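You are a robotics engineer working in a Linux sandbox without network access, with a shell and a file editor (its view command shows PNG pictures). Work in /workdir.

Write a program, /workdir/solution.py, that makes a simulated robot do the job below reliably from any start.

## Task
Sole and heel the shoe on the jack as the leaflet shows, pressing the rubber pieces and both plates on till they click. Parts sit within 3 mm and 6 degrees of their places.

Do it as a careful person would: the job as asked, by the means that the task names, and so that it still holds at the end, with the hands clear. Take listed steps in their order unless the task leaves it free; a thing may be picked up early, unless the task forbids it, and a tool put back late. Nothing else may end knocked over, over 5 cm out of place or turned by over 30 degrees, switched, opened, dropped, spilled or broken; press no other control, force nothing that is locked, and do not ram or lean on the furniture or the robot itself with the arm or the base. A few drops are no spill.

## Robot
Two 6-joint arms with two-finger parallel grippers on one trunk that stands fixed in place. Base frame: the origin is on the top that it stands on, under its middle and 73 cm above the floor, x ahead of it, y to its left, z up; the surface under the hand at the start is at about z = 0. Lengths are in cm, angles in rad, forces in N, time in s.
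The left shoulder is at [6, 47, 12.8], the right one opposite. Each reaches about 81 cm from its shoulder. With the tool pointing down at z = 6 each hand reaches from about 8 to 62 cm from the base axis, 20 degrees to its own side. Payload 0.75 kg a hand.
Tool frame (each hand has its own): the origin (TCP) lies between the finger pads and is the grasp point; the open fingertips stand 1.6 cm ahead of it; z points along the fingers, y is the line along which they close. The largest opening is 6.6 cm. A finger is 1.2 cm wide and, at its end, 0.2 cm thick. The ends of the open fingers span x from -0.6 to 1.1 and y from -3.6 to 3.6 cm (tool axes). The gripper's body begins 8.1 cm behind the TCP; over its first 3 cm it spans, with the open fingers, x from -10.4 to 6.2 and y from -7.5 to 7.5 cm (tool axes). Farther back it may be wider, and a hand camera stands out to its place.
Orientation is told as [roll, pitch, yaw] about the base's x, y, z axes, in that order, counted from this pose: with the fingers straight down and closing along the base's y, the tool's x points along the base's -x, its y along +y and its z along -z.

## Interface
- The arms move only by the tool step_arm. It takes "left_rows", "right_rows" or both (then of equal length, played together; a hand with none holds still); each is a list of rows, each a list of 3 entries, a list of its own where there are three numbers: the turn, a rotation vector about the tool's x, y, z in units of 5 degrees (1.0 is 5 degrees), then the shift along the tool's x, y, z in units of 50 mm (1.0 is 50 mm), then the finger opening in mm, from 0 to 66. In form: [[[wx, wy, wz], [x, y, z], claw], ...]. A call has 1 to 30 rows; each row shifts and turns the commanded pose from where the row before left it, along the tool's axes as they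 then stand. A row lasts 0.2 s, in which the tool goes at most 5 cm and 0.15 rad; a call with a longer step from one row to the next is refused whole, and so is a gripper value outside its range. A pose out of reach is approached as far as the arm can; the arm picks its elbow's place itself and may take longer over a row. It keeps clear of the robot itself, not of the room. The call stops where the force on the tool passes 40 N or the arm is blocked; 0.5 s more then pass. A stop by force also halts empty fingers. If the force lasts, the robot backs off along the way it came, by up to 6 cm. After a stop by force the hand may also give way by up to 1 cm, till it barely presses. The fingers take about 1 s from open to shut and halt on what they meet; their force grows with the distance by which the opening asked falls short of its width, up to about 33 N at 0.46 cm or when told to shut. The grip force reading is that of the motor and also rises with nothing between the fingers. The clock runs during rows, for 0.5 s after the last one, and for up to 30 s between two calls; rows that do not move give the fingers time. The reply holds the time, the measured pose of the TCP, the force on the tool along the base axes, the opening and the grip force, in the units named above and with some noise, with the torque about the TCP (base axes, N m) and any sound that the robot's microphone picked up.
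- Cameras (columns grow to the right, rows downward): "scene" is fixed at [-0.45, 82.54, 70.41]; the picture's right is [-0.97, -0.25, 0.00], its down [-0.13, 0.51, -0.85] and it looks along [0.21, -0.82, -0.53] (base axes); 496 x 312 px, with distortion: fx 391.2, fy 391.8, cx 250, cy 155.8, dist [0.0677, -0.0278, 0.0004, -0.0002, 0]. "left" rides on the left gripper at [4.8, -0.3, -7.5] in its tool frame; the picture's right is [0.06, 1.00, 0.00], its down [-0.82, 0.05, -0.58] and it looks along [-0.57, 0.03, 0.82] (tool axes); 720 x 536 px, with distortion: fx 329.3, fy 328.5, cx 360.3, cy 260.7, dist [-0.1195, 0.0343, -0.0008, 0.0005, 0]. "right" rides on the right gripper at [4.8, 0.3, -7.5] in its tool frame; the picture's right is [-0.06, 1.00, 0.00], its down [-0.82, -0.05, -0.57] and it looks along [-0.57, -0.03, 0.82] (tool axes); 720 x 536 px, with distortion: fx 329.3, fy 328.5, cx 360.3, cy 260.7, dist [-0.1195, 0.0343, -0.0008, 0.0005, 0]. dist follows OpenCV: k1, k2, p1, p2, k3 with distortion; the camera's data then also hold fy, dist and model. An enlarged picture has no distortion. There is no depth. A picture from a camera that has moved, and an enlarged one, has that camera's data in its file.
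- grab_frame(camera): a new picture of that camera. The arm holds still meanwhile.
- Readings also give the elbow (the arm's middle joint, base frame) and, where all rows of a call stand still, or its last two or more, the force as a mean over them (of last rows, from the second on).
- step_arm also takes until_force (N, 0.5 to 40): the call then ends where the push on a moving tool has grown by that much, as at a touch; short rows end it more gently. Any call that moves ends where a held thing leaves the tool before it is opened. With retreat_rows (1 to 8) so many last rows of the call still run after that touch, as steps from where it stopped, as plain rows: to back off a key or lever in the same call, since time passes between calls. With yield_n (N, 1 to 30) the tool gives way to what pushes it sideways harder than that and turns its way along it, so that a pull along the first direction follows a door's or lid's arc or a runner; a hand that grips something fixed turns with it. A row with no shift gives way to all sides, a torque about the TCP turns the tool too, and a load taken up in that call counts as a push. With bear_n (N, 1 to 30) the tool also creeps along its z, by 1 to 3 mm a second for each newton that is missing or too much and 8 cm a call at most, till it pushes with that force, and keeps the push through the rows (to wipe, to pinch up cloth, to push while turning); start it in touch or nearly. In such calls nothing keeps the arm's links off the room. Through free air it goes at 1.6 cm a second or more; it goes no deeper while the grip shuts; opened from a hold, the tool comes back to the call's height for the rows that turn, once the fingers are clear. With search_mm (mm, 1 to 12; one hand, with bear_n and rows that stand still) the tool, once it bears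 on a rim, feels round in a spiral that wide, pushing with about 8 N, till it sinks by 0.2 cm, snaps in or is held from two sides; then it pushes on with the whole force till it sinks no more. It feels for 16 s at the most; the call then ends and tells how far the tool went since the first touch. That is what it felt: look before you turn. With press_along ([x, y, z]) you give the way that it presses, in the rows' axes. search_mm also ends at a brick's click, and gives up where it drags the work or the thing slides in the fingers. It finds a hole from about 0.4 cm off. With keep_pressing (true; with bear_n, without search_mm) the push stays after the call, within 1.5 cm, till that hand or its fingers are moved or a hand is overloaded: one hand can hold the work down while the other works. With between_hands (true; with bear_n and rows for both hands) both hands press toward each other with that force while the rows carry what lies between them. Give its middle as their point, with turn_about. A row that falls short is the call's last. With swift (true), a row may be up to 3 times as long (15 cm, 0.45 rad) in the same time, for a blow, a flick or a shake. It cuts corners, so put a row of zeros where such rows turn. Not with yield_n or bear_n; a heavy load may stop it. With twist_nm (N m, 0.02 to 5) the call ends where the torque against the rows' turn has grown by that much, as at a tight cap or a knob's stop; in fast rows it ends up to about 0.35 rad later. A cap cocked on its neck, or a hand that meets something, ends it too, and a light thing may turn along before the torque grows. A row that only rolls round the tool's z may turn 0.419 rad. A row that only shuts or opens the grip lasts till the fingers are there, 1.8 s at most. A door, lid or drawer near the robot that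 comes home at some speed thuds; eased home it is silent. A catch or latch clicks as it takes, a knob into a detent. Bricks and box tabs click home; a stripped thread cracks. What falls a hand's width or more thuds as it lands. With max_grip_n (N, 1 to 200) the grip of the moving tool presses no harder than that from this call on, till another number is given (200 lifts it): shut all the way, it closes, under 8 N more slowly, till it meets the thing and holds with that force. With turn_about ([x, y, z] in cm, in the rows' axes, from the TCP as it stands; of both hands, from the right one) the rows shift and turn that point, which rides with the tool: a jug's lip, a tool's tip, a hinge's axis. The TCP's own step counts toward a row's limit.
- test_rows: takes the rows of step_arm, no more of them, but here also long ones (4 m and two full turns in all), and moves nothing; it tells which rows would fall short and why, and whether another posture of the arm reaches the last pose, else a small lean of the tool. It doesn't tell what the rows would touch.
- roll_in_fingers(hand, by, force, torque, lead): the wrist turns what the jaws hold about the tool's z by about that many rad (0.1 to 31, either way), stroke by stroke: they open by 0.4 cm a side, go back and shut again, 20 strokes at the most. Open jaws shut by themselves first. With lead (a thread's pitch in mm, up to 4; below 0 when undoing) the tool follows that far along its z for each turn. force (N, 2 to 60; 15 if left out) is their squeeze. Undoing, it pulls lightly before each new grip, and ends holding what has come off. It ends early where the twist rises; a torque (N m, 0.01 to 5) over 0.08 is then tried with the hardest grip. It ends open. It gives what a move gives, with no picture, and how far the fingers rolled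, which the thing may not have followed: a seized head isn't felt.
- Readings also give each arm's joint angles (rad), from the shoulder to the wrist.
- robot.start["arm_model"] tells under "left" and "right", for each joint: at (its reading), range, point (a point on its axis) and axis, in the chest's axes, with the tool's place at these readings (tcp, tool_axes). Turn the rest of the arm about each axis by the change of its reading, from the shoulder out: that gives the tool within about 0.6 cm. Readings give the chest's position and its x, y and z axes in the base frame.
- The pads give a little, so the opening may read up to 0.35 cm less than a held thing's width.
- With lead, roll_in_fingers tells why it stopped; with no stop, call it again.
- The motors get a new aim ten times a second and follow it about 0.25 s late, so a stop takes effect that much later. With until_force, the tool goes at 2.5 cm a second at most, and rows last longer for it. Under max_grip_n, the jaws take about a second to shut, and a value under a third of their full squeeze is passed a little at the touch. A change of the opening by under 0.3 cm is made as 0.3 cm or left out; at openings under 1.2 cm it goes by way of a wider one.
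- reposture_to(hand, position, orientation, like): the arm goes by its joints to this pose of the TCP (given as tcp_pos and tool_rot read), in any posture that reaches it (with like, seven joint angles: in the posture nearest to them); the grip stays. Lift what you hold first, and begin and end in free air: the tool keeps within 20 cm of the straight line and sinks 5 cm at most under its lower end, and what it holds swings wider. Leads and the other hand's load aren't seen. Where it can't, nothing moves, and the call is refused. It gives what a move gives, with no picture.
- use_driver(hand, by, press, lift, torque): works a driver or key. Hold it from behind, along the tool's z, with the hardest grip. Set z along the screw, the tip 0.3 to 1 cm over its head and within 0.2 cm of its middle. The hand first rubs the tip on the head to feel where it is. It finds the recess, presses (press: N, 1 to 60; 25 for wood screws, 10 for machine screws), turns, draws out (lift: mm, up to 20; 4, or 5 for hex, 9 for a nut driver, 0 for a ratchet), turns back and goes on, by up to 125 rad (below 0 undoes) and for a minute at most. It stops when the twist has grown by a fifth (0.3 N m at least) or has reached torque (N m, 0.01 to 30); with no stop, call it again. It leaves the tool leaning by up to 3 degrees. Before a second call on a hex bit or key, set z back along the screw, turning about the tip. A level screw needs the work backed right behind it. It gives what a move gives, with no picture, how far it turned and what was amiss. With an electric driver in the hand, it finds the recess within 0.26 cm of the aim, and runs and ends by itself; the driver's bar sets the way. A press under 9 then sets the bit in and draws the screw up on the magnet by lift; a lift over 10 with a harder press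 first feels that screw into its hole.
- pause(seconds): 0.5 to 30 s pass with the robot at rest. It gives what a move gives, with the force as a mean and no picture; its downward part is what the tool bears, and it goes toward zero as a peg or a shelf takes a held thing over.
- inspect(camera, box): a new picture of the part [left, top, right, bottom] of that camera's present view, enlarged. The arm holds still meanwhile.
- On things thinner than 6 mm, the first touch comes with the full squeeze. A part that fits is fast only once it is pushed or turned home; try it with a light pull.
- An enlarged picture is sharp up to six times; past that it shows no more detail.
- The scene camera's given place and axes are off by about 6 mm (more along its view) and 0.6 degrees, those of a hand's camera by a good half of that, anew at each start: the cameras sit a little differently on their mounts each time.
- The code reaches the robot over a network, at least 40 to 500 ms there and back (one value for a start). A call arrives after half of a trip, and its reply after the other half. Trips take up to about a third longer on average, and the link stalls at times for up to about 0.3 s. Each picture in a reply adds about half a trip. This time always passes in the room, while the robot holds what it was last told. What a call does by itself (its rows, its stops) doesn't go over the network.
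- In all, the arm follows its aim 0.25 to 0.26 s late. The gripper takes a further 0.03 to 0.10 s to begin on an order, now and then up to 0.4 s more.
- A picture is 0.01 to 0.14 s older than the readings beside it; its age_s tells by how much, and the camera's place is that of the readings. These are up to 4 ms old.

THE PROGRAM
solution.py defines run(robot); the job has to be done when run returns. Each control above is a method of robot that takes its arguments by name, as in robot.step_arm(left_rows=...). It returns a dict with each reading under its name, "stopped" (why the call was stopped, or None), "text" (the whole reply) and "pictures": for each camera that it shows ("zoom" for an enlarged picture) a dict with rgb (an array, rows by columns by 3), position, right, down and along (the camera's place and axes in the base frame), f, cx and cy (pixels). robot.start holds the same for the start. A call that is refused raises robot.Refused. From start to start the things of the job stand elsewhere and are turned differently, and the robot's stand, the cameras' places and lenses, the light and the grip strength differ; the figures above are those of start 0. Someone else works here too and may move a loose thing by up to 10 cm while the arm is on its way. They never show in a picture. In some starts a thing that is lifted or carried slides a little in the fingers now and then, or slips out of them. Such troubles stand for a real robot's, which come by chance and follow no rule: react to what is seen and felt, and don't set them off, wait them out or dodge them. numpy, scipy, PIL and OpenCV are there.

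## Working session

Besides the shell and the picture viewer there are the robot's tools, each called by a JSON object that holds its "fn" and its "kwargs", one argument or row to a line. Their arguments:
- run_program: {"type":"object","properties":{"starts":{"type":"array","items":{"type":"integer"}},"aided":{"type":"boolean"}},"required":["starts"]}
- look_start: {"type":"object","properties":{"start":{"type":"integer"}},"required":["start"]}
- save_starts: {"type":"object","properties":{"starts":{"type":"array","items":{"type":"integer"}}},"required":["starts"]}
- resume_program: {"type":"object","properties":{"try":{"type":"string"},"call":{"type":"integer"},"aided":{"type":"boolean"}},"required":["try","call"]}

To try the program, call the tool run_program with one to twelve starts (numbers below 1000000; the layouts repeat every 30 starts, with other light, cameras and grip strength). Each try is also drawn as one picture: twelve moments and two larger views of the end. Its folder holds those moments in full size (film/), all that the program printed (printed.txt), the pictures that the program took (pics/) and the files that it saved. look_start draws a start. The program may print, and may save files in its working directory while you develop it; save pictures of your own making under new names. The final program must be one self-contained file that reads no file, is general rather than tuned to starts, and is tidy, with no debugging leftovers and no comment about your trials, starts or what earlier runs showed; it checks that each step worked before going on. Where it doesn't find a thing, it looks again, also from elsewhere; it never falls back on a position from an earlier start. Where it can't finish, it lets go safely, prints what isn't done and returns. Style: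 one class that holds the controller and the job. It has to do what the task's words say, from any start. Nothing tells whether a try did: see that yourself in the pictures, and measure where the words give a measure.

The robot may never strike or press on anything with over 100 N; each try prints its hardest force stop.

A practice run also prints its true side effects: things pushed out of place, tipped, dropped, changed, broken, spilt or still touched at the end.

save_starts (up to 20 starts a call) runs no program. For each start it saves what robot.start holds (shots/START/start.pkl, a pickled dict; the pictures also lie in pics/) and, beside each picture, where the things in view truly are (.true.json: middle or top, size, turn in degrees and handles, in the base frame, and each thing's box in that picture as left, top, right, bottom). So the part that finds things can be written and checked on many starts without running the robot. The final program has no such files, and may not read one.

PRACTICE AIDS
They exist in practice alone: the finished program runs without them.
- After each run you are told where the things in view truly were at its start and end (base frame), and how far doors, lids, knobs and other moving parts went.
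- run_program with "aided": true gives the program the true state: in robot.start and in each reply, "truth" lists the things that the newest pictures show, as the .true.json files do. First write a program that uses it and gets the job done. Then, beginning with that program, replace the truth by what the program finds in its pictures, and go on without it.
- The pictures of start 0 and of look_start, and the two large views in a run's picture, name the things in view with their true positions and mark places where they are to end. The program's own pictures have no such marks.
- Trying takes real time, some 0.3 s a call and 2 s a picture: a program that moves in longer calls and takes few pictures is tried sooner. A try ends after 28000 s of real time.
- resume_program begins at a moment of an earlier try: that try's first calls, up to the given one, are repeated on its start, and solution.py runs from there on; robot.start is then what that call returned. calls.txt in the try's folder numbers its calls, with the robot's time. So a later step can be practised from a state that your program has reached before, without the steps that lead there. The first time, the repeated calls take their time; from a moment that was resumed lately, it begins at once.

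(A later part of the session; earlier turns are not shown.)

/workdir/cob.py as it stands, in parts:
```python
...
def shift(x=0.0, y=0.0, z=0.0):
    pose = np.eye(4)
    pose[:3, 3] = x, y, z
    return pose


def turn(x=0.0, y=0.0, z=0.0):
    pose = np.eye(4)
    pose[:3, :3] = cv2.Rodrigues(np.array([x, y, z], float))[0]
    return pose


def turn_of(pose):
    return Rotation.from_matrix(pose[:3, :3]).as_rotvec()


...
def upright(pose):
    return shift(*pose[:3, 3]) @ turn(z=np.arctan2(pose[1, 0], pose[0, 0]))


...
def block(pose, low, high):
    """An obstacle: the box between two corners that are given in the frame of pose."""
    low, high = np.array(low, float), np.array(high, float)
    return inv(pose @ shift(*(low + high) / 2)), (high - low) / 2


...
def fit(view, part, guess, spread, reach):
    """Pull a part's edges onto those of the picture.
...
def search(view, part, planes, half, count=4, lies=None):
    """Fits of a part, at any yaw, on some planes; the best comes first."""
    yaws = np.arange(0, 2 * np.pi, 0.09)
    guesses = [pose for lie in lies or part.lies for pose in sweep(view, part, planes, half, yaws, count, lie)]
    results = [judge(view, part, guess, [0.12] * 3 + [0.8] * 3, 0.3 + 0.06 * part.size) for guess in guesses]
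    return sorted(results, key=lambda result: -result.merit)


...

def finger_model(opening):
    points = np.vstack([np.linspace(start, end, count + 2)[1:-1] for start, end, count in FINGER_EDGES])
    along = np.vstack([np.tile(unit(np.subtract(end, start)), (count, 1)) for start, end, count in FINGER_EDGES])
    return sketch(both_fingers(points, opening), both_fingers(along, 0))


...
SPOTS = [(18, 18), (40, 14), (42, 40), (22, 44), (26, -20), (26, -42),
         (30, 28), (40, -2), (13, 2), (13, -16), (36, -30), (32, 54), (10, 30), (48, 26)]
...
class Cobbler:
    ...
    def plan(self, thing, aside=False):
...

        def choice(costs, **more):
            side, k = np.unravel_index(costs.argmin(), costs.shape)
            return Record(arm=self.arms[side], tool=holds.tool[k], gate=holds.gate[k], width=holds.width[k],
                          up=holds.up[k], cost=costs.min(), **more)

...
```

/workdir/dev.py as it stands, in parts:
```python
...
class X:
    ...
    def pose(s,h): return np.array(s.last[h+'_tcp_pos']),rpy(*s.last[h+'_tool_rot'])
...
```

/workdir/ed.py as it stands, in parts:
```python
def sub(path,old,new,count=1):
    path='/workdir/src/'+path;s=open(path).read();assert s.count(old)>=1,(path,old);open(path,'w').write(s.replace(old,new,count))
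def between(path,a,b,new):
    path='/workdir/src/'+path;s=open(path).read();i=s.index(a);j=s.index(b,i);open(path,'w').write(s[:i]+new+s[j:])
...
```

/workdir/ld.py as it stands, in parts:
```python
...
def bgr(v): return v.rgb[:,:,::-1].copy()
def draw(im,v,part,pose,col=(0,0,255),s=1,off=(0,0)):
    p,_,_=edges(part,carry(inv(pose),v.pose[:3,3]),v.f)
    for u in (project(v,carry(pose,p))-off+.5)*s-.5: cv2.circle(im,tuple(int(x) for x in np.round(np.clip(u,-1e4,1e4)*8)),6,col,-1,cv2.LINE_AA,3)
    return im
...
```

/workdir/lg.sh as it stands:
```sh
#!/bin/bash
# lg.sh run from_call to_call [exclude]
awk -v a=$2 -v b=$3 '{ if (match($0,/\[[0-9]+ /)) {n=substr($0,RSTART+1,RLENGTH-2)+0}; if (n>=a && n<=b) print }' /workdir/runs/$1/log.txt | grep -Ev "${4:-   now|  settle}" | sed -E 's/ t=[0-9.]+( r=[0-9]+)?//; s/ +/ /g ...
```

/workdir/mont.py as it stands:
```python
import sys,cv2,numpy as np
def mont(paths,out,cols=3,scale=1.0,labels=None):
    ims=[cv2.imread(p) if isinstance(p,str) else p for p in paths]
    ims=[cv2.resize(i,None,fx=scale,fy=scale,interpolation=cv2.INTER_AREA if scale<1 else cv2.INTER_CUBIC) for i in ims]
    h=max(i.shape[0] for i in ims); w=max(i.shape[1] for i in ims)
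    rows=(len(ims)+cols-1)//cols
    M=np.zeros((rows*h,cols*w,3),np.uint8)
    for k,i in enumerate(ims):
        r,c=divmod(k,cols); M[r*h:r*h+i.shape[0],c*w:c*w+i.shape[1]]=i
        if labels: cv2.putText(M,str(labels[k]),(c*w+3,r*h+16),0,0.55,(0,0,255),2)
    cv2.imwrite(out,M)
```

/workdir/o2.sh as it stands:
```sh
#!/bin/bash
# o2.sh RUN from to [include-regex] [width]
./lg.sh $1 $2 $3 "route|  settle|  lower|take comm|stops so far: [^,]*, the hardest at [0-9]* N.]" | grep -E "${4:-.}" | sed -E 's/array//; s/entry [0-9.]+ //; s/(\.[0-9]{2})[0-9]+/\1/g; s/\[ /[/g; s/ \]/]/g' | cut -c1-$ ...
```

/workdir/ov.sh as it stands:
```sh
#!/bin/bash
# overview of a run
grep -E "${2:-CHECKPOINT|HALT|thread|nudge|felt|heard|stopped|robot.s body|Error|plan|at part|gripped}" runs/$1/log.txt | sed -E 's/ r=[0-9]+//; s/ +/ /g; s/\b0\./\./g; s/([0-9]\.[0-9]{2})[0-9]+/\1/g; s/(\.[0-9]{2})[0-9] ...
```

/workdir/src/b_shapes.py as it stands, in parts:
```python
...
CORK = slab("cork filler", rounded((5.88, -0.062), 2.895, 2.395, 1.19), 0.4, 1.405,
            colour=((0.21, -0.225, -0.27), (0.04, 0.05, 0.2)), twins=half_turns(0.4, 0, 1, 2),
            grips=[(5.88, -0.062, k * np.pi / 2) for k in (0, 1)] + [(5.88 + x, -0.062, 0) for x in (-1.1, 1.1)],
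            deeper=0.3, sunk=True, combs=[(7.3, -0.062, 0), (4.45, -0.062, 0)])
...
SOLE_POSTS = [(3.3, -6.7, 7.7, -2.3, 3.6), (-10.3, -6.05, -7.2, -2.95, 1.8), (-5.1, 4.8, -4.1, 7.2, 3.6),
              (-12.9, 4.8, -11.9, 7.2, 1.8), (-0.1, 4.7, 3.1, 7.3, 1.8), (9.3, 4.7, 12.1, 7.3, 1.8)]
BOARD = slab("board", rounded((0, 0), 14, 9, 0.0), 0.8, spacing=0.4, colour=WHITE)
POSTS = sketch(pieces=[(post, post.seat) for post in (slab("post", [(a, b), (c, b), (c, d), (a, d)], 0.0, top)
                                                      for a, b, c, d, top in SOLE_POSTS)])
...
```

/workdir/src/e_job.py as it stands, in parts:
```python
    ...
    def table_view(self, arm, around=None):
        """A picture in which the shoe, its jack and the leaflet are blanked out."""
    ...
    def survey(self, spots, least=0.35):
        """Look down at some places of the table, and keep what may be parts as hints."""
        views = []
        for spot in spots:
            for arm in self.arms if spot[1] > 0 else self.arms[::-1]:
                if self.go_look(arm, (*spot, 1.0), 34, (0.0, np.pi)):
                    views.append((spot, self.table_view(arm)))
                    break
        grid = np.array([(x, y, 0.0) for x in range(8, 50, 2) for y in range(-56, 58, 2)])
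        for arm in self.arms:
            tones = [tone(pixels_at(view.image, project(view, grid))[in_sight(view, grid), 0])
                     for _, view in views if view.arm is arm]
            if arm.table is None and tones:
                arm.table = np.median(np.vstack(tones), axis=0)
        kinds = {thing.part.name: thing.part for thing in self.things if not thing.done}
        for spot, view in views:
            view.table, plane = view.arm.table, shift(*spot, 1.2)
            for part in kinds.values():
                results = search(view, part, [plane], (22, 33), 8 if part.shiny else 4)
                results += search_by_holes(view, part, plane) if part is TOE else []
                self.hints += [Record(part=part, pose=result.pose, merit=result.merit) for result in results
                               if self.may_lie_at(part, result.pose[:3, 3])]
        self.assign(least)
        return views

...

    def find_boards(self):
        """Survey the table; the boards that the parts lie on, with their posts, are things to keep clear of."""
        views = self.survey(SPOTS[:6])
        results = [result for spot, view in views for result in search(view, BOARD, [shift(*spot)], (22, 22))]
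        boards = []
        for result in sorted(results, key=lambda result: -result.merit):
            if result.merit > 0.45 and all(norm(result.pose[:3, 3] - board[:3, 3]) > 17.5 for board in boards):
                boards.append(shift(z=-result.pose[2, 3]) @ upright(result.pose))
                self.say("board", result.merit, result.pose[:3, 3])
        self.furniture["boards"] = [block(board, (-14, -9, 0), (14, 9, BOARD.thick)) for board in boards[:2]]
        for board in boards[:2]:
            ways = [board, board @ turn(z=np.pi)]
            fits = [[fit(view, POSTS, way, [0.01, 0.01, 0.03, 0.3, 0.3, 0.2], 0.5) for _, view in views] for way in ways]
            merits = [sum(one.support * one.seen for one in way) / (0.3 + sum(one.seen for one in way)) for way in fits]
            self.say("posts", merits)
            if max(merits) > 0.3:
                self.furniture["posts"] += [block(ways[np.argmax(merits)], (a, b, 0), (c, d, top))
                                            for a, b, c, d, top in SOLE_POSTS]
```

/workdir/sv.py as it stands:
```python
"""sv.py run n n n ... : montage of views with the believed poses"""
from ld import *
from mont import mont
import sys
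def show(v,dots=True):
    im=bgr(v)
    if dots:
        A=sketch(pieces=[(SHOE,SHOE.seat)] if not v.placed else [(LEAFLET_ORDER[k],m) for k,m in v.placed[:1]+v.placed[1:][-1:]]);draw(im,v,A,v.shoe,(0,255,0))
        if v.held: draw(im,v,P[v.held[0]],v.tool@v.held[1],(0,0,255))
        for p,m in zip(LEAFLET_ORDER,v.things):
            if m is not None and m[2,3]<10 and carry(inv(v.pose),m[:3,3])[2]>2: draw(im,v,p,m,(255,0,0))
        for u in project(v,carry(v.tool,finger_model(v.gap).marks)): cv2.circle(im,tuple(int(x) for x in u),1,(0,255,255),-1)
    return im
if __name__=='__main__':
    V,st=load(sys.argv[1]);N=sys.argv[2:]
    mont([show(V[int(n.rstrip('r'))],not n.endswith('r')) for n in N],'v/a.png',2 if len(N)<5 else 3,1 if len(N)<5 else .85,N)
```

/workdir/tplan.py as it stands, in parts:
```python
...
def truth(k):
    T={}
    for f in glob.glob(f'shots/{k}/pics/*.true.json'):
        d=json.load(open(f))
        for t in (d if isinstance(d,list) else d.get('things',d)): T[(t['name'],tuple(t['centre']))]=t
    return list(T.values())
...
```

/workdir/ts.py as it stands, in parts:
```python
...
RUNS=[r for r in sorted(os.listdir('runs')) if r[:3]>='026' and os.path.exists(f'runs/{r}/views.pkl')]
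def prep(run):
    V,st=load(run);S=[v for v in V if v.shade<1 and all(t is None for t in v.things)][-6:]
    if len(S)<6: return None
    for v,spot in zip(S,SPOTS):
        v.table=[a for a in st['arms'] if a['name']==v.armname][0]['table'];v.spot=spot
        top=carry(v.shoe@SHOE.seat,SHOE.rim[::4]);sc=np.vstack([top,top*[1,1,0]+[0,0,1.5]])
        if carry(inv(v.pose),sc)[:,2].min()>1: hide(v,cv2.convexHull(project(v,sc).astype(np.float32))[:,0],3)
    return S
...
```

View /workdir/v/a.png

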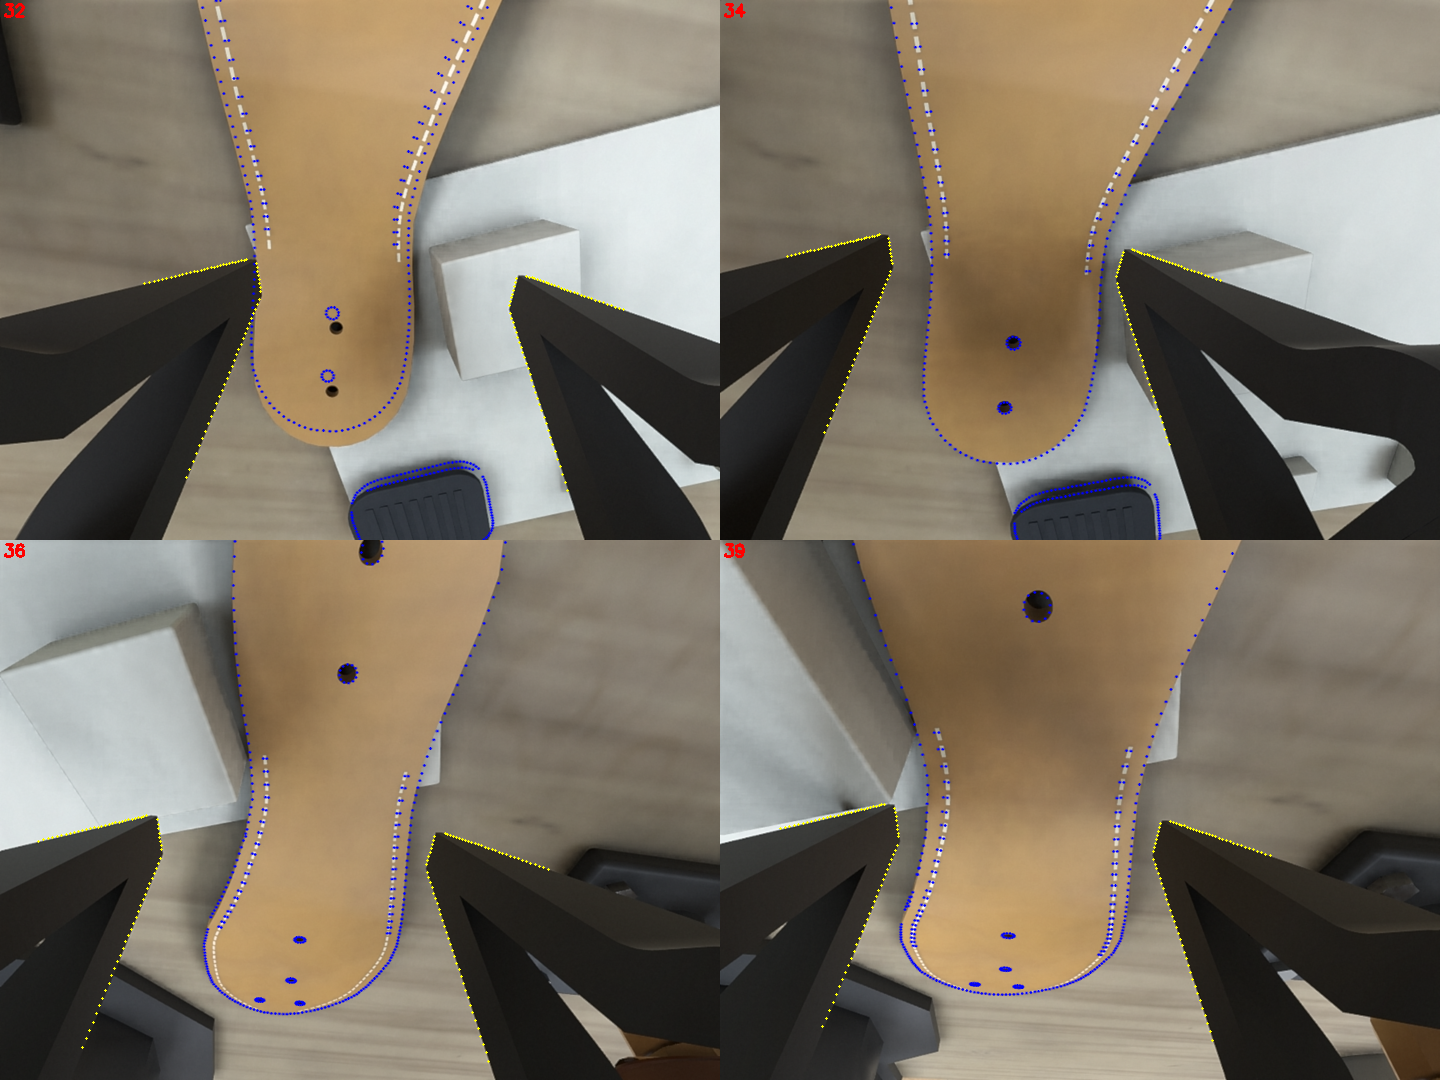

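```bash
cd /workdir && cat > t.py <<'E'
from ts import *
from mont import mont
S=prep('041_start94');ims=[];L=[]
for v in S:
    R=search(v,BOARD,[shift(*v.spot)],(22,22));im=bgr(v);im=np.where(v.hidden[...,None]>0,im//2,im)
    for r,c in zip(R[:2],((0,0,255),(0,255,0))): draw(im,v,BOARD,r.pose,c)
    print(v.spot,[('%.2f s%.2f c%.2f seen%.2f'%(r.merit,r.support,r.colour,r.seen),np.round(r.pose[:3,3],1).tolist()) for r in R[:3]])
    ims.append(cv2.resize(im,None,fx=.7,fy=.7,interpolation=cv2.INTER_AREA));L.append(str(v.spot))
mont(ims,'v/a.png',3,1,L)
E
python t.py 4; grep -n "^SPOTS" -A3 src/*.py
```

```text
(18, 18) [('0.11 s0.36 c0.05 seen0.47', [25.1, 14.5, 0.0]), ('0.11 s0.36 c0.05 seen0.47', [25.0, 14.5, 0.0]), ('0.08 s0.31 c0.05 seen0.39', [30.3, 19.1, 0.1])]
(40, 14) [('0.12 s0.46 c0.04 seen0.40', [56.5, 19.0, -0.0]), ('0.12 s0.44 c0.04 seen0.42', [56.0, 19.2, -0.0]), ('0.12 s0.37 c0.05 seen0.49', [18.9, 12.9, 0.0])]
(42, 40) [('0.59 s0.69 c0.68 seen0.74', [31.9, 44.6, 0.1]), ('0.59 s0.69 c0.69 seen0.74', [31.9, 44.6, 0.2]), ('0.49 s0.64 c0.68 seen0.61', [29.5, 50.6, 0.3])]
(22, 44) [('0.65 s0.89 c0.81 seen0.51', [34.7, 51.2, -0.2]), ('0.60 s0.75 c0.78 seen0.61', [31.8, 44.8, 0.0]), ('0.59 s0.74 c0.79 seen0.61', [31.9, 44.7, 0.2])]
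(26, -20) [('0.48 s0.75 c0.25 seen0.77', [19.8, -24.6, -0.7]), ('0.46 s0.67 c0.48 seen0.62', [48.9, -35.4, 0.4]), ('0.46 s0.66 c0.48 seen0.62', [48.9, -35.4, 0.4])]
(26, -42) [('0.49 s0.82 c0.38 seen0.54', [25.0, -62.0, -0.1]), ('0.47 s0.89 c0.39 seen0.39', [20.5, -61.8, 0.1]), ('0.37 s0.78 c0.15 seen0.58', [19.7, -24.9, -0.7])]
src/d_control.py:10:SPOTS = [(18, 18), (40, 14), (42, 40), (22, 44), (26, -20), (26, -42),
src/d_control.py-11-         (30, 28), (40, -2), (13, 2), (13, -16), (36, -30), (32, 54), (10, 30), (48, 26)]
src/d_control.py-12-
src/d_control.py-13-
```

View /workdir/v/a.png

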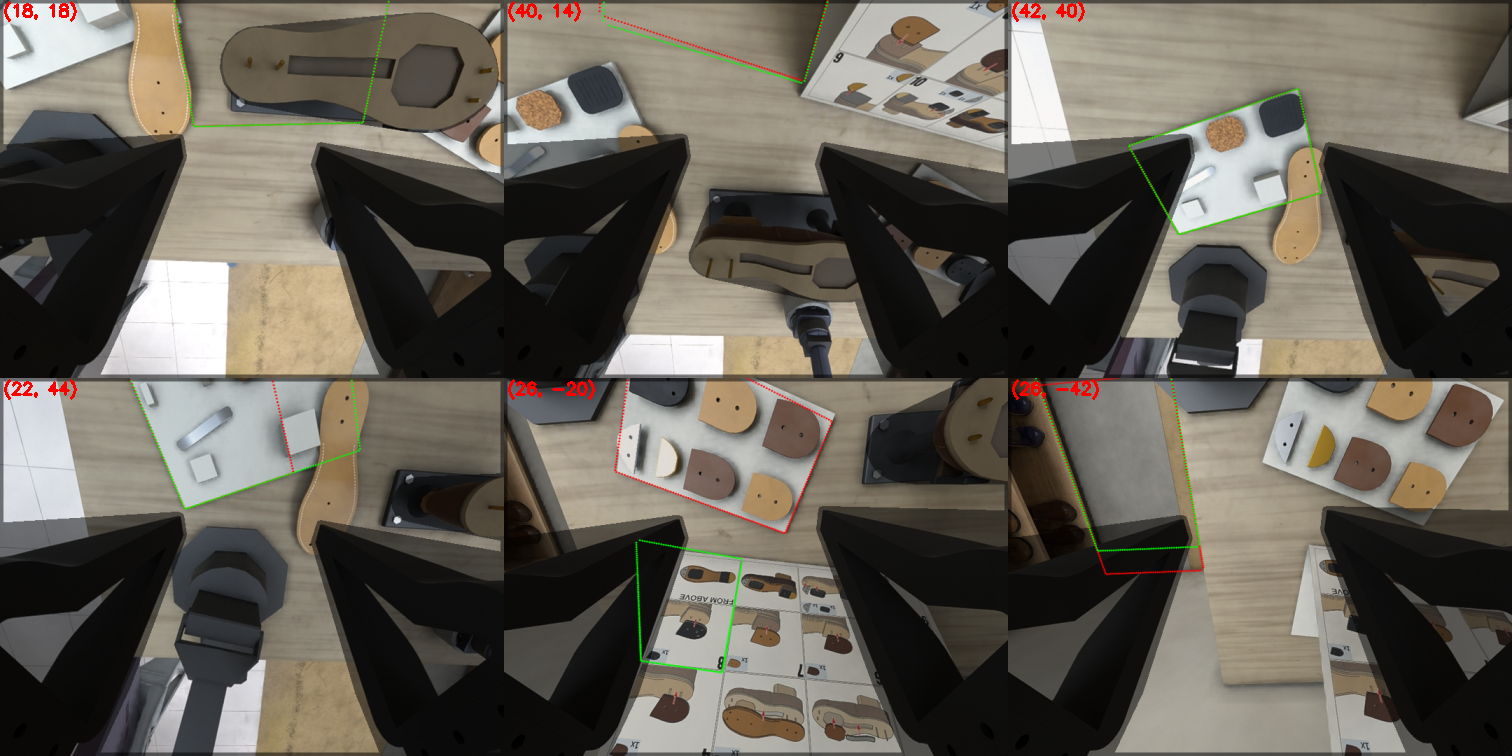

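```bash
cd /workdir && cat > e2.py <<'E'
from ed import *
between(E,'''    def find_boards(self):''','''XXXX''','') if 0 else None
s=open('/workdir/src/e_job.py').read()
i=s.index('    def find_boards(self):')
s=s[:i]+'''    def find_boards(self):
        """Survey the table; the boards that the parts lie on, with their posts, are things to keep clear of."""
        views = self.survey(SPOTS[:6])
        boards = boards_in(views)
        self.say("boards", [board[:2, 3] for board in boards])
        self.furniture["boards"] = [block(board, (-14, -9, 0), (14, 9, BOARD.thick)) for board in boards]
        ways = [(borne_out(views, POSTS, board @ turn(z=yaw)), board @ turn(z=yaw)) for board in boards for yaw in (0, np.pi)]
        merit, way = max(ways, key=lambda entry: entry[0], default=(0, None))
        self.say("posts", [entry[0] for entry in ways])
        if merit > 0.25:
            self.furniture["posts"] = [block(way, (a, b, 0), (c, d, top)) for a, b, c, d, top in SOLE_POSTS]
'''
s=s.replace('''                    views.append((spot, self.table_view(arm)))
''','''                    views.append(self.table_view(arm))
                    views[-1].spot = spot
''').replace('''for _, view in views if view.arm is arm]''','''for view in views if view.arm is arm]''').replace('''        for spot, view in views:
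            view.table, plane = view.arm.table, shift(*spot, 1.2)''','''        for view in views:
            view.table, plane = view.arm.table, shift(*view.spot, 1.2)''')
open('/workdir/src/e_job.py','w').write(s)
sub(C,'''def finger_model(''','''def borne_out(views, model, pose):
    """How well some pictures together bear out a model near a pose."""
    fits = [fit(view, model, pose, [0.01, 0.01, 0.03, 0.3, 0.3, 0.2], 0.5) for view in views]
    return sum(one.support * one.seen for one in fits) / (0.3 + sum(one.seen for one in fits))


def boards_in(views):
    """The poses of the two boards, as far as some pictures of the table show them."""
    found = [(shift(z=-result.pose[2, 3]) @ upright(result.pose), result.colour) for view in views
             for result in search(view, BOARD, [shift(*view.spot)], (22, 22), 6) if result.merit > 0.3]
    rated = [(borne_out(views, BOARD, pose) * colour**0.1, pose) for pose, colour in found if abs(pose[1, 3]) < 56]
    boards = []
    for merit, pose in sorted(rated, key=lambda entry: -entry[0]):
        if merit > 0.38 and all(norm(pose[:3, 3] - board[:3, 3]) > 17.5 for board in boards):
            boards.append(pose)
    return boards[:2]


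def finger_model(''')
sub(F,'''        def choice(costs, **more):''','''        # Of the ways round that look the same, the one that turns it least is preferred.
        turns = np.array([norm(turn_of(inv(thing.pose) @ self.home @ seat)) for seat in seats])
        ends += 0.5 * (turns - turns.min())[:, None, None] * (part is CORK)

        def choice(costs, **more):''')
E
PYTHONPATH=. python e2.py && python build.py x_first && cat > t.py <<'E'
from ts import *
def one(run):
    S=prep(run)
    if S is None: return run,None
    T=tplan.truth(int(run.split('start')[1].split('_')[0])%30);tr=np.array([t['centre'][:2] for t in T if 'board' in t['name']])
    B=boards_in(S);o=[]
    found = [(shift(z=-r.pose[2, 3]) @ upright(r.pose), r.colour) for v in S for r in search(v, BOARD, [shift(*v.spot)], (22, 22), 6) if r.merit > 0.3]
    bad=max([borne_out(S,BOARD,p)*c**.1 for p,c in found if norm(tr-p[:2,3],axis=1).min()>1.8 and abs(p[1,3])<56],default=0)
    for b in B: o.append('y%3.0f err %.1f m %.2f posts %.2f %.2f'%(b[1,3],norm(tr-b[:2,3],axis=1).min(),borne_out(S,BOARD,b),*[borne_out(S,POSTS,b@turn(z=y)) for y in (0,np.pi)]))
    return run,sorted(o)+['false %.2f'%bad]
with Pool(2) as p:
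    for run,o in p.imap(one,RUNS):
        if o: print(run,' | '.join(o),flush=True)
E
time python t.py 4
```

```text
031_start1 y 35 err 0.8 m 0.76 posts 0.15 0.59 | y-27 err 1.5 m 0.81 posts 0.14 0.11 | false 0.52
031_start14 y 25 err 0.2 m 0.71 posts 0.44 0.12 | y-40 err 0.2 m 0.77 posts 0.14 0.13 | false 0.44
032_start14 y 25 err 0.2 m 0.71 posts 0.13 0.44 | y-40 err 0.3 m 0.76 posts 0.13 0.13 | false 0.44
032_start3 y 35 err 1.0 m 0.74 posts 0.11 0.49 | y-26 err 0.6 m 0.78 posts 0.12 0.12 | false 0.49
033_start44 y 25 err 0.3 m 0.71 posts 0.14 0.45 | y-40 err 0.2 m 0.76 posts 0.16 0.12 | false 0.42
033_start53 y 24 err 0.3 m 0.72 posts 0.38 0.18 | y-39 err 0.3 m 0.82 posts 0.11 0.13 | false 0.40
034_start44 y 25 err 0.3 m 0.71 posts 0.45 0.12 | y-40 err 0.2 m 0.76 posts 0.15 0.14 | false 0.45
034_start53 y 23 err 0.4 m 0.73 posts 0.36 0.15 | y-39 err 0.4 m 0.81 posts 0.12 0.13 | false 0.40
035_start30 y 26 err 0.4 m 0.59 posts 0.12 0.60 | y-35 err 0.4 m 0.76 posts 0.20 0.16 | false 0.45
035_start48 y 29 err 0.5 m 0.79 posts 0.10 0.59 | y-36 err 0.1 m 0.82 posts 0.13 0.14 | false 0.50
036_start37 y 39 err 0.7 m 0.56 posts 0.18 0.50 | y-26 err 0.2 m 0.83 posts 0.15 0.15 | false 0.40
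036_start60 y 26 err 0.5 m 0.62 posts 0.62 0.15 | y-35 err 1.0 m 0.51 posts 0.15 0.24 | false 0.40
037_start78 y 29 err 0.3 m 0.79 posts 0.58 0.13 | y-36 err 0.0 m 0.81 posts 0.14 0.14 | false 0.52
037_start90 y 26 err 0.4 m 0.59 posts 0.11 0.51 | y-35 err 0.4 m 0.78 posts 0.13 0.14 | false 0.38
038_start65 y 35 err 0.3 m 0.72 posts 0.47 0.14 | y-31 err 0.2 m 0.81 posts 0.12 0.13 | false 0.43
038_start72 y 34 err 0.8 m 0.63 posts 0.15 0.40 | y-28 err 0.1 m 0.81 posts 0.19 0.15 | false 0.56
038_start76 y 40 err 1.1 m 0.75 posts 0.56 0.11 | y-23 err 0.9 m 0.75 posts 0.15 0.12 | false 0.59
038_start80 y 34 err 1.1 m 0.79 posts 0.47 0.12 | y-31 err 0.5 m 0.69 posts 0.13 0.15 | false 0.53
039_start106 y 39 err 1.1 m 0.74 posts 0.06 0.53 | y-24 err 0.7 m 0.72 posts 0.20 0.19 | false 0.55
039_start95 y 35 err 0.3 m 0.74 posts 0.45 0.17 | y-31 err 0.1 m 0.80 posts 0.16 0.17 | false 0.47
041_start104 y 25 err 0.3 m 0.71 posts 0.45 0.13 | y-40 err 0.6 m 0.75 posts 0.15 0.14 | false 0.39
041_start110 y 34 err 0.8 m 0.79 posts 0.13 0.58 | y-30 err 0.4 m 0.83 posts 0.11 0.12 | false 0.53
041_start93 y 34 err 0.6 m 0.75 posts 0.51 0.20 | y-26 err 0.6 m 0.76 posts 0.17 0.15 | false 0.53
041_start94 y 45 err 0.5 m 0.57 posts 0.10 0.61 | y-25 err 0.6 m 0.77 posts 0.08 0.13 | false 0.54
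real	1m56.313s
user	3m18.929s
sys	0m17.016s
```

```bash
cd /workdir && ./ov.sh 041_start110 "CHECKPOINT|HALT|thread|nudge|heard|stopped|robot.s body|Error|via|on shoe" | tail -n +2 | cut -c1-130
```

```text
[88 t=197] CHECKPOINT 88 cork filler
[133 t=273] CHECKPOINT 133 leather outsole
[164 t=333] thread [. .] miss 1.7 entry 3.08 oh .49 [.06 -.01 2.85 .05 .01 2.66] [6.8 -11. 3.5]
[174 t=353] CHECKPOINT 174 brown heel lift
[200 t=398] thread [. .] miss .6 entry 2.58 oh .08 [-.03 .1 1.78 -.03 .09 1.77] [1.4 4.5 4.1]
[207 t=406] CHECKPOINT 207 tan heel lift
[229 t=445] thread [. .] miss .5 entry 2.08 oh .24 [-.01 .04 1.18 -.01 .04 1.18] [1.2 4.9 5.6]
[236 t=453] CHECKPOINT 236 brown heel lift
[262 t=496] thread [. .] miss .8 entry 1.58 oh .22 [-.00 .00 .79 -.00 .00 .80] [7.7 16.4 3.3]
[269 t=504] CHECKPOINT 269 tan heel lift
[295 t=548] thread [. .] miss 2.3 entry 1.08 oh .19 [-.13 .12 .90 -.13 .11 .88] [-1.9 -7.1 5.8]
[302 t=556] thread [.07 -.06] miss .6 entry 1.08 oh .20 [-.01 -.04 .47 -.01 -.04 .47] [8.3 16.5 2.2]
[309 t=565] CHECKPOINT 309 rubber heel piece
[337 t=613] thread [.5 .] miss 1.9 entry .58 oh .15 [.47 .04 .37 .47 .03 .35] [-8.5 -14.7 -.4]
[346 t=625] thread [.01 -.01] miss .5 entry .58 oh .15 [-.10 .03 .51 -.10 .03 .50] [9.4 18.8 6.]
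[354 t=634] thread [.60 -.03] miss .6 entry .58 oh .16 [.53 .02 .52 .53 .02 .50] [7.8 17.6 5.4]
[361 t=642] thread [.10 -.05] miss .9 entry .58 oh .18 [.08 .09 .26 .08 .09 .24] [7.9 16.2 3.6]
 [376 t=668.0] step_arm ['heard: snap']
[378 t=670] CHECKPOINT 378 brass heel plate
[378 t=670] plan brass heel plate right cost 1.64 tilt 7 [-. -.15 .16] w 2.63 ('via', array([17. , -12. , .4]), False)
[398 t=717] plan brass heel plate right cost 1.44 tilt 7 [-. -.15 .16] w 2.63 ('via', array([17. , -12. , .4]), False)
[431 t=785] thread [.5 .] miss .8 entry .40 oh .02 [.53 -.01 .38 .55 -.01 .25] [1.7 -1.3 15.7]
[438 t=792] thread [-.02 .00] miss .6 entry .40 oh .05 [-.01 .00 .12 .00 .00 .11] [6.7 -8.9 6.8]
 [450 t=808.0] step_arm ['heard: snap']
[452 t=810] CHECKPOINT 452 rubber grip pad
 [472 t=854.4] step_arm ['stopped in row 5 (left hand): the held thing left the tool; the commanded pose is now the measured 
[472 t=854] HALT the rubber grip pad has slipped out
[480 t=869] on shoe 101 merit .74 colour .74 [-3.38 .06 .34]
[495 t=900] HALT the rubber grip pad cannot be made out in the fingers
 [496 t=904.2] step_arm ['heard: thud', 'stopped in row 1 (right hand): the held thing left the tool; the commanded pose is n
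[500 t=910] on shoe 106 merit .04 colour .01 [2.57 -6.85 1.98]
[504 t=928] plan rubber grip pad left cost 2.87 tilt 48 [.56 . .47] w 5.38 ('via', array([13. , 20. , .45]), False)
 [537 t=1010.4] step_arm ['heard: thud', 'stopped in row 12 (left hand): the held thing left the tool; the commanded pose is 
[537 t=1010] HALT the rubber grip pad has slipped out
[544 t=1023] on shoe 115 merit .32 colour .92 [-4.86 -5.66 2.45]
[552 t=1060] nudge left [. . . -4. . .] cost .32 opening 4.0 [. .19 -.98]
[561 t=1098] nudged [.00 .00 -.00 -4.05 -.10 -.12] [.8 -1.3 1.7]
[566 t=1109] nudge left [. . . -4. . .] cost .32 opening 4.0 [. .19 -.98]
[573 t=1146] nudged [.00 .00 -.00 -4.07 -.09 -.22] [1.6 -2.8 2.4]
[578 t=1161] nudge left [. . . -4. . .] cost .38 opening 4.0 [. .19 -.98]
[586 t=1202] nudged [.00 .00 -.00 -4.02 -.15 -.01] [1.5 -.5 2.]
[591 t=1216] nudge left [. . . -4. . .] cost .48 opening 3.8 [.14 -.14 -.98]
[593 t=1243] HALT the rubber grip pad has moved
[599 t=1252] nudge left [. . . -4. . .] cost .34 opening 4.0 [. .19 -.98]
[608 t=1294] nudged [-. -. -.00 -3.86 .02 -.13] [1. -2.8 1.1]
[614 t=1308] nudge left [. . . -4. . .] cost .44 opening 4.0 [. .19 -.98]
[621 t=1350] nudged [.00 .00 -.00 -3.93 .00 -.11] [1.5 -.6 2.1]
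[626 t=1364] nudge left [. . . -4. . .] cost .36 opening 4.0 [. -.19 -.98]
[629 t=1402] HALT the rubber grip pad has moved
 return self.nudge(thing)
 File "solution.py", line 1784, in nudge
 self.say("HALT", why)
 if s.halts>s.most: raise RuntimeError('dev: too many halts')
RuntimeError: dev: too many halts
[629 t=1402] CHECKPOINT 629 fail
[633 t=1409] CHECKPOINT 633 steel toe plate
[664 t=1460] thread [.5 .] miss 2.8 entry .42 oh .02 [.33 .06 .31 .32 .06 .32] [3.5 3.9 11.]
[674 t=1471] thread [.08 -.03] miss .8 entry .42 oh .05 [-.03 .01 .19 -.02 .01 .19] [6. 10.9 5.4]
 [685 t=1484.8] step_arm ['heard: snap']
[687 t=1487] CHECKPOINT 687 end
```

```bash
cd /workdir && ./o2.sh 041_start110 452 575 . 160 | grep -v "assign.*\(lift\|toe\)" | head -64; python sv.py 041_start110 98 99 100 101 104 105
```

```text
[452] CHECKPOINT 452 rubber grip pad
[452] plan rubber grip pad left cost 1.43 tilt 7 [-1.08 -. .16] w 5.38 
[454] examine 95 rubber grip pad merit .82 sup .83 seen 1.00 [37.72 22.64 1.88] slant .9
[457] examine 96 rubber grip pad merit .81 sup .82 seen .90 [37.72 22.62 1.88] slant .8
[457] plan rubber grip pad left cost .24 tilt 21 [.19 . .27] w 5.38 
[459] examine 97 rubber grip pad merit .81 sup .84 seen 1.00 [37.74 22.7 1.82] slant .7
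[461] examine 98 rubber grip pad merit .78 sup .80 seen 1.00 [37.73 22.67 1.86] slant .7
[463] examine 99 rubber grip pad merit .76 sup .79 seen 1.00 [37.72 22.69 1.82] slant .5
[467] at part ground 1.12 [-. -.00 .00 .08 -.06 .14] [1.9 -1.1 3.5]
[468] gripped 4.47 5.38 [-.00 -.00 .00 .02 -.05 .15] [1.5 -2. 6.]
[471] hold 100 sup .76 seen .88 [.00 -.00 -.00 -.11 .03 -.14] None
[471] shoe 100 sup .72 seen .53 [.00 -.00 -.00 -.03 .11 .10]
 [472] step_arm ['stopped in row 5 (left hand): the held thing left the tool; the commanded pose is now the measured one']
[472] HALT the rubber grip pad has slipped out
[480] on shoe 101 merit .74 colour .74 [-3.38 .06 .34]
[480] plan rubber grip pad right cost .32 tilt 21 [-.46 . .27] w 5.38 
[482] examine 102 rubber grip pad merit .77 sup .80 seen 1.00 [27.75 1.38 15.80] slant 3.0
[484] examine 103 rubber grip pad merit .71 sup .73 seen .99 [27.78 1.40 15.84] slant 2.9
[486] examine 104 rubber grip pad merit .72 sup .77 seen 1.00 [27.78 1.42 15.82] slant 2.6
[491] at part ground 15.91 [-.00 .00 -.00 -.00 -.10 .03] [8.4 16.8 4.2]
[492] gripped 4.67 5.38 [-. . .00 -.00 .03 -.02] [3.4 8.5 .]
[495] hold 105 sup .09 seen .88 [-.00 -. -.01 -.04 .00 -.00] None
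[495] HALT the rubber grip pad cannot be made out in the fingers
 [496] step_arm ['heard: thud', 'stopped in row 1 (right hand): the held thing left the tool; the commanded pose is now the measured one']
[497] recover the rubber grip pad has slipped out
[500] on shoe 106 merit .04 colour .01 [2.57 -6.85 1.98]
[504] assign rubber grip pad .78 [7.05 4.89 .76] 2
[504] plan rubber grip pad left cost 2.87 tilt 48 [.56 . .47] w 5.38 ('via', ([13. , 20. , .45]), False)
[508] examine 109 rubber grip pad merit .73 sup .75 seen 1.00 [6.81 4.97 .43] slant .6
[510] examine 110 rubber grip pad merit .73 sup .76 seen 1.00 [6.81 4.92 .47] slant .3
[513] examine 111 rubber grip pad merit .74 sup .75 seen 1.00 [6.78 4.92 .44] slant .2
[516] at part ground .54 [.00 -.00 -.00 .02 .40 .28] [.6 -1.5 4.4]
[517] gripped 4.65 5.38 [-. .00 .00 .00 -.02 .08] [-.1 -2.5 3.5]
[525] plan rubber grip pad left cost .42 tilt 14 [.13 -. .21] w 5.38 
[527] examine 112 rubber grip pad merit .86 sup .87 seen .95 [12.60 19.82 .49] slant .6
[529] examine 113 rubber grip pad merit .79 sup .80 seen .93 [12.63 19.80 .49] slant .7
[531] examine 114 rubber grip pad merit .77 sup .79 seen 1.00 [12.62 19.76 .54] slant .1
[534] at part ground .60 [.00 .00 .00 -.07 -.02 .08] [-.2 -1.4 5.6]
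[535] gripped 4.75 5.38 [-.00 -.00 -.00 .01 -.03 .03] [. -.5 5.2]
 [537] step_arm ['heard: thud', 'stopped in row 12 (left hand): the held thing left the tool; the commanded pose is now the measured one']
[537] HALT the rubber grip pad has slipped out
[544] on shoe 115 merit .32 colour .92 [-4.86 -5.66 2.45]
[550] assign rubber grip pad .75 [21.30 12.12 .99] 0
[552] examine 118 rubber grip pad merit .81 sup .82 seen 1.00 [21.30 12.18 .75] slant 13.4
[552] nudge left [. . . -4. . .] cost .32 opening 4.0 [. .19 -.98]
[555] examine 119 rubber grip pad merit .82 sup .83 seen 1.00 [21.29 12.19 .70] slant 13.2
[561] nudged [.00 .00 -.00 -4.05 -.10 -.12] [.8 -1.3 1.7]
[562] plan rubber grip pad left cost .81 tilt 14 [-.96 . .21] w 5.38 
[564] examine 120 rubber grip pad merit .44 sup .44 seen 1.00 [19.76 13.30 2.52] slant 9.6
[566] examine 121 rubber grip pad merit .46 sup .47 seen .83 [21.31 11.85 .71] slant 13.8
[566] nudge left [. . . -4. . .] cost .32 opening 4.0 [. .19 -.98]
[569] examine 122 rubber grip pad merit .81 sup .83 seen 1.00 [21.27 11.95 .71] slant 13.1
[573] nudged [.00 .00 -.00 -4.07 -.09 -.22] [1.6 -2.8 2.4]
[574] plan rubber grip pad left cost .81 tilt 14 [-.96 . .21] w 5.38 
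```

View /workdir/v/a.png

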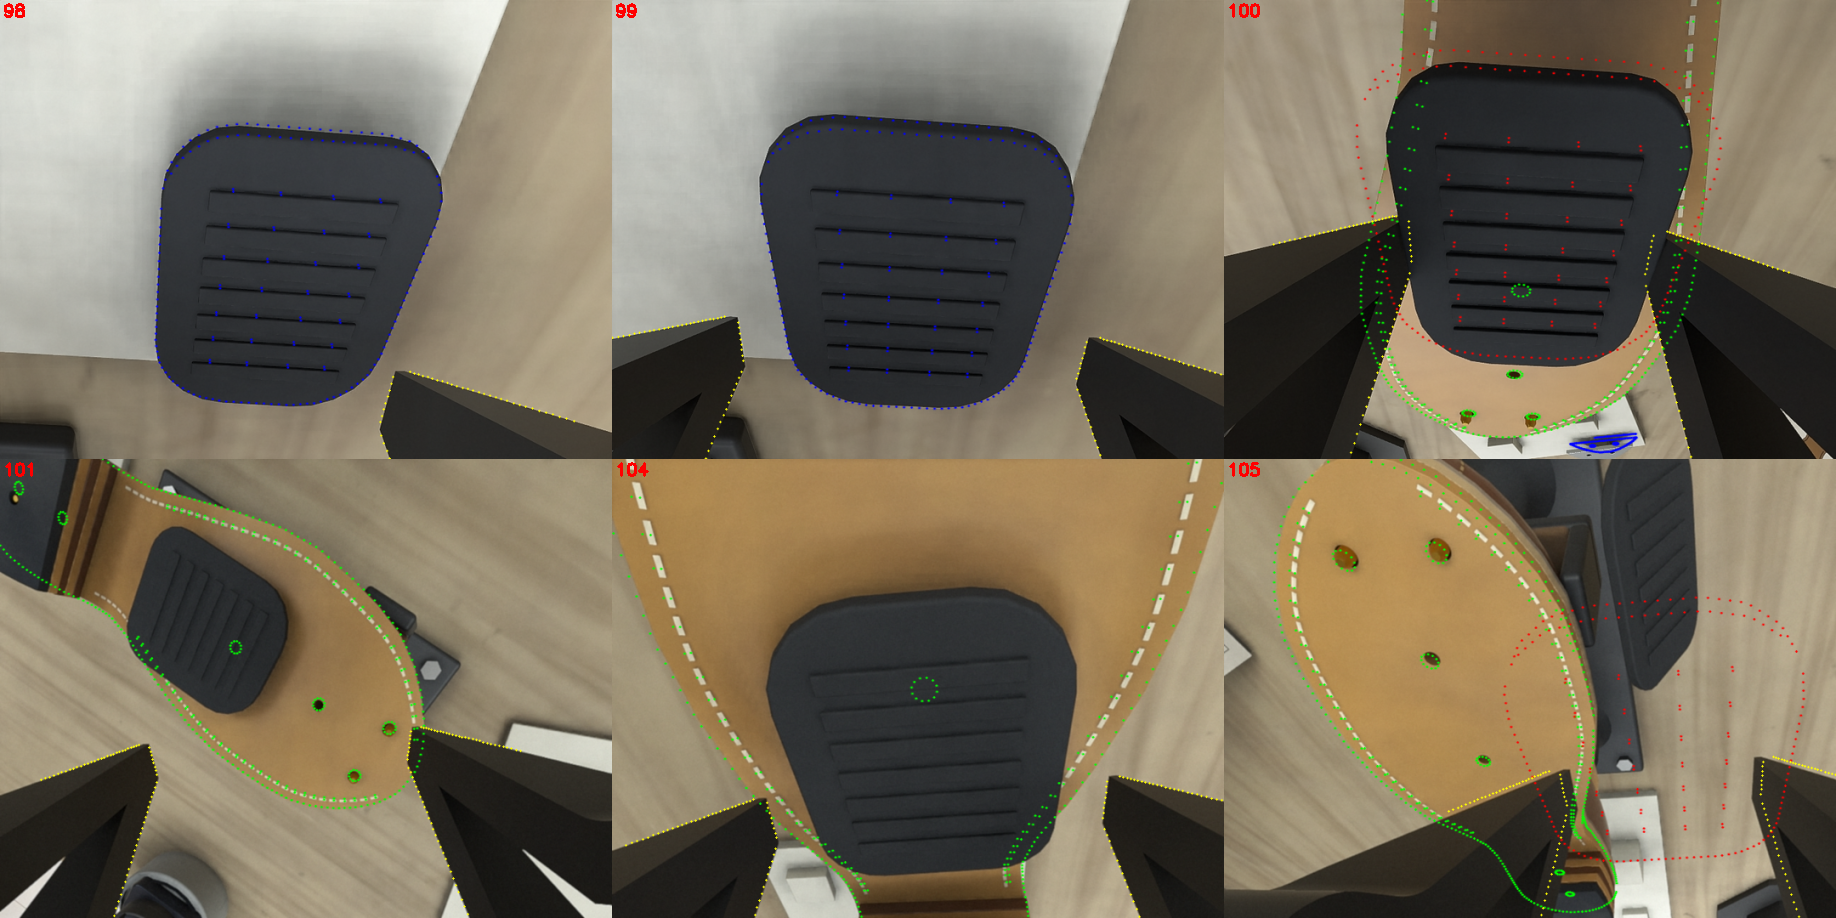

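```bash
cd /workdir && for r in runs/0[3-4]*; do [ -f $r/log.txt ] && { echo -n "$(basename $r): "; grep -E "gripped [0-9.]+ 5\.38|HALT.*(slipped|made out)" $r/log.txt | sed -E 's/.*gripped ([0-9.]{3,4}).*/g\1/; s/.*HALT the (.*) (has slipped|cannot).*/[\1]/' | tr '\n' ' '; echo; }; done; ./o2.sh 041_start110 45 690 "hold " 100 | awk '{print $1,$5,$11,$12,$13}' | tr '\n' ';' | cut -c1-2600
```

```text
031_start1: 
031_start14: 
032_start14: [cork filler] [rubber heel piece] g3.9 g3.84 g3.88 g3.88 g3.78 [steel toe plate] [steel toe plate] 
032_start3: g3.9 g3.9 g3.86 g3.9 g3.86 
033_start44: 
033_start53: 
034_start44: [cork filler] g4.68 
034_start53: g4.76 g4.57 
035_start30: [leather outsole] g4.72 
035_start48: g4.68 g4.51 g4.82 
036_start37: g4.71 
036_start60: 
037_start78: g4.57 
037_start90: g4.46 
038_start65: g4.51 
038_start72: g4.47 
038_start76: g4.76 
038_start80: g4.77 [steel toe plate] [steel toe plate] [steel toe plate] 
039_start106: g4.8 
039_start95: g4.62 
040_start95: 
041_start104: g4.63 
041_start110: g4.47 [rubber grip pad] g4.67 [rubber grip pad] g4.65 g4.75 [rubber grip pad] 
041_start93: [brass heel plate] [brass heel plate] g4.5 
041_start94: 
[57] .88 -. -.00 .41];[60] .88 -.00 .00 -.00];[101] .91 -.02 .00 -.02];[104] .90 .00 .00 .01];[151] .89 .00 .02 -.00];[155] .91 -.01 .00 .01];[164] .90 -.03 -.00 .00];[166] .85 .00 . -.00];[191] .89 -.05 .00 .03];[195] .86 .00 -.00 -.00];[200] .87 .00 -.00 .00];[224] .77 -.04 -.00 .02];[227] .86 -.00 .00 .00];[229] .87 .00 -.00 -.00];[252] .77 -.04 -.01 -.02];[255] .89 .00 .00 -.01];[262] .90 .00 -.00 -.00];[284] .87 -.05 -.01 -.04];[287] .87 .00 .00 .00];[295] .87 -.00 -.00 .00];[299] .88 . .00 -.00];[302] .89 . .00 .00];[325] .80 -.01 -.00 -.04];[329] .85 -.00 -.00 .00];[337] .85 -.00 .00 .00];[341] .86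 -.05 -.00 .09];[346] .85 -.00 . .00];[350] .86 .00 -.00 -.00];[354] .85 -.00 -. .];[358] .76 -. -.00 .00];[361] .81 -.00 . .00];[424] .82 -.08 .02 .25];[428] .80 -.00 . -.01];[431] .78 .00 .00 -.03];[435] .84 -.00 -. .00];[438] .74 -.00 .01 -.00];[471] .76 -.11 .03 -.14];[495] .09 -.04 .00 -.00];[652] .77 -.01 .00 -.04];[656] .80 .01 .00 -.03];[664] .81 .01 -.00 -.03];[668] .81 .00 -.00 -.00];[674] .84 .00 -.00 -.];
```

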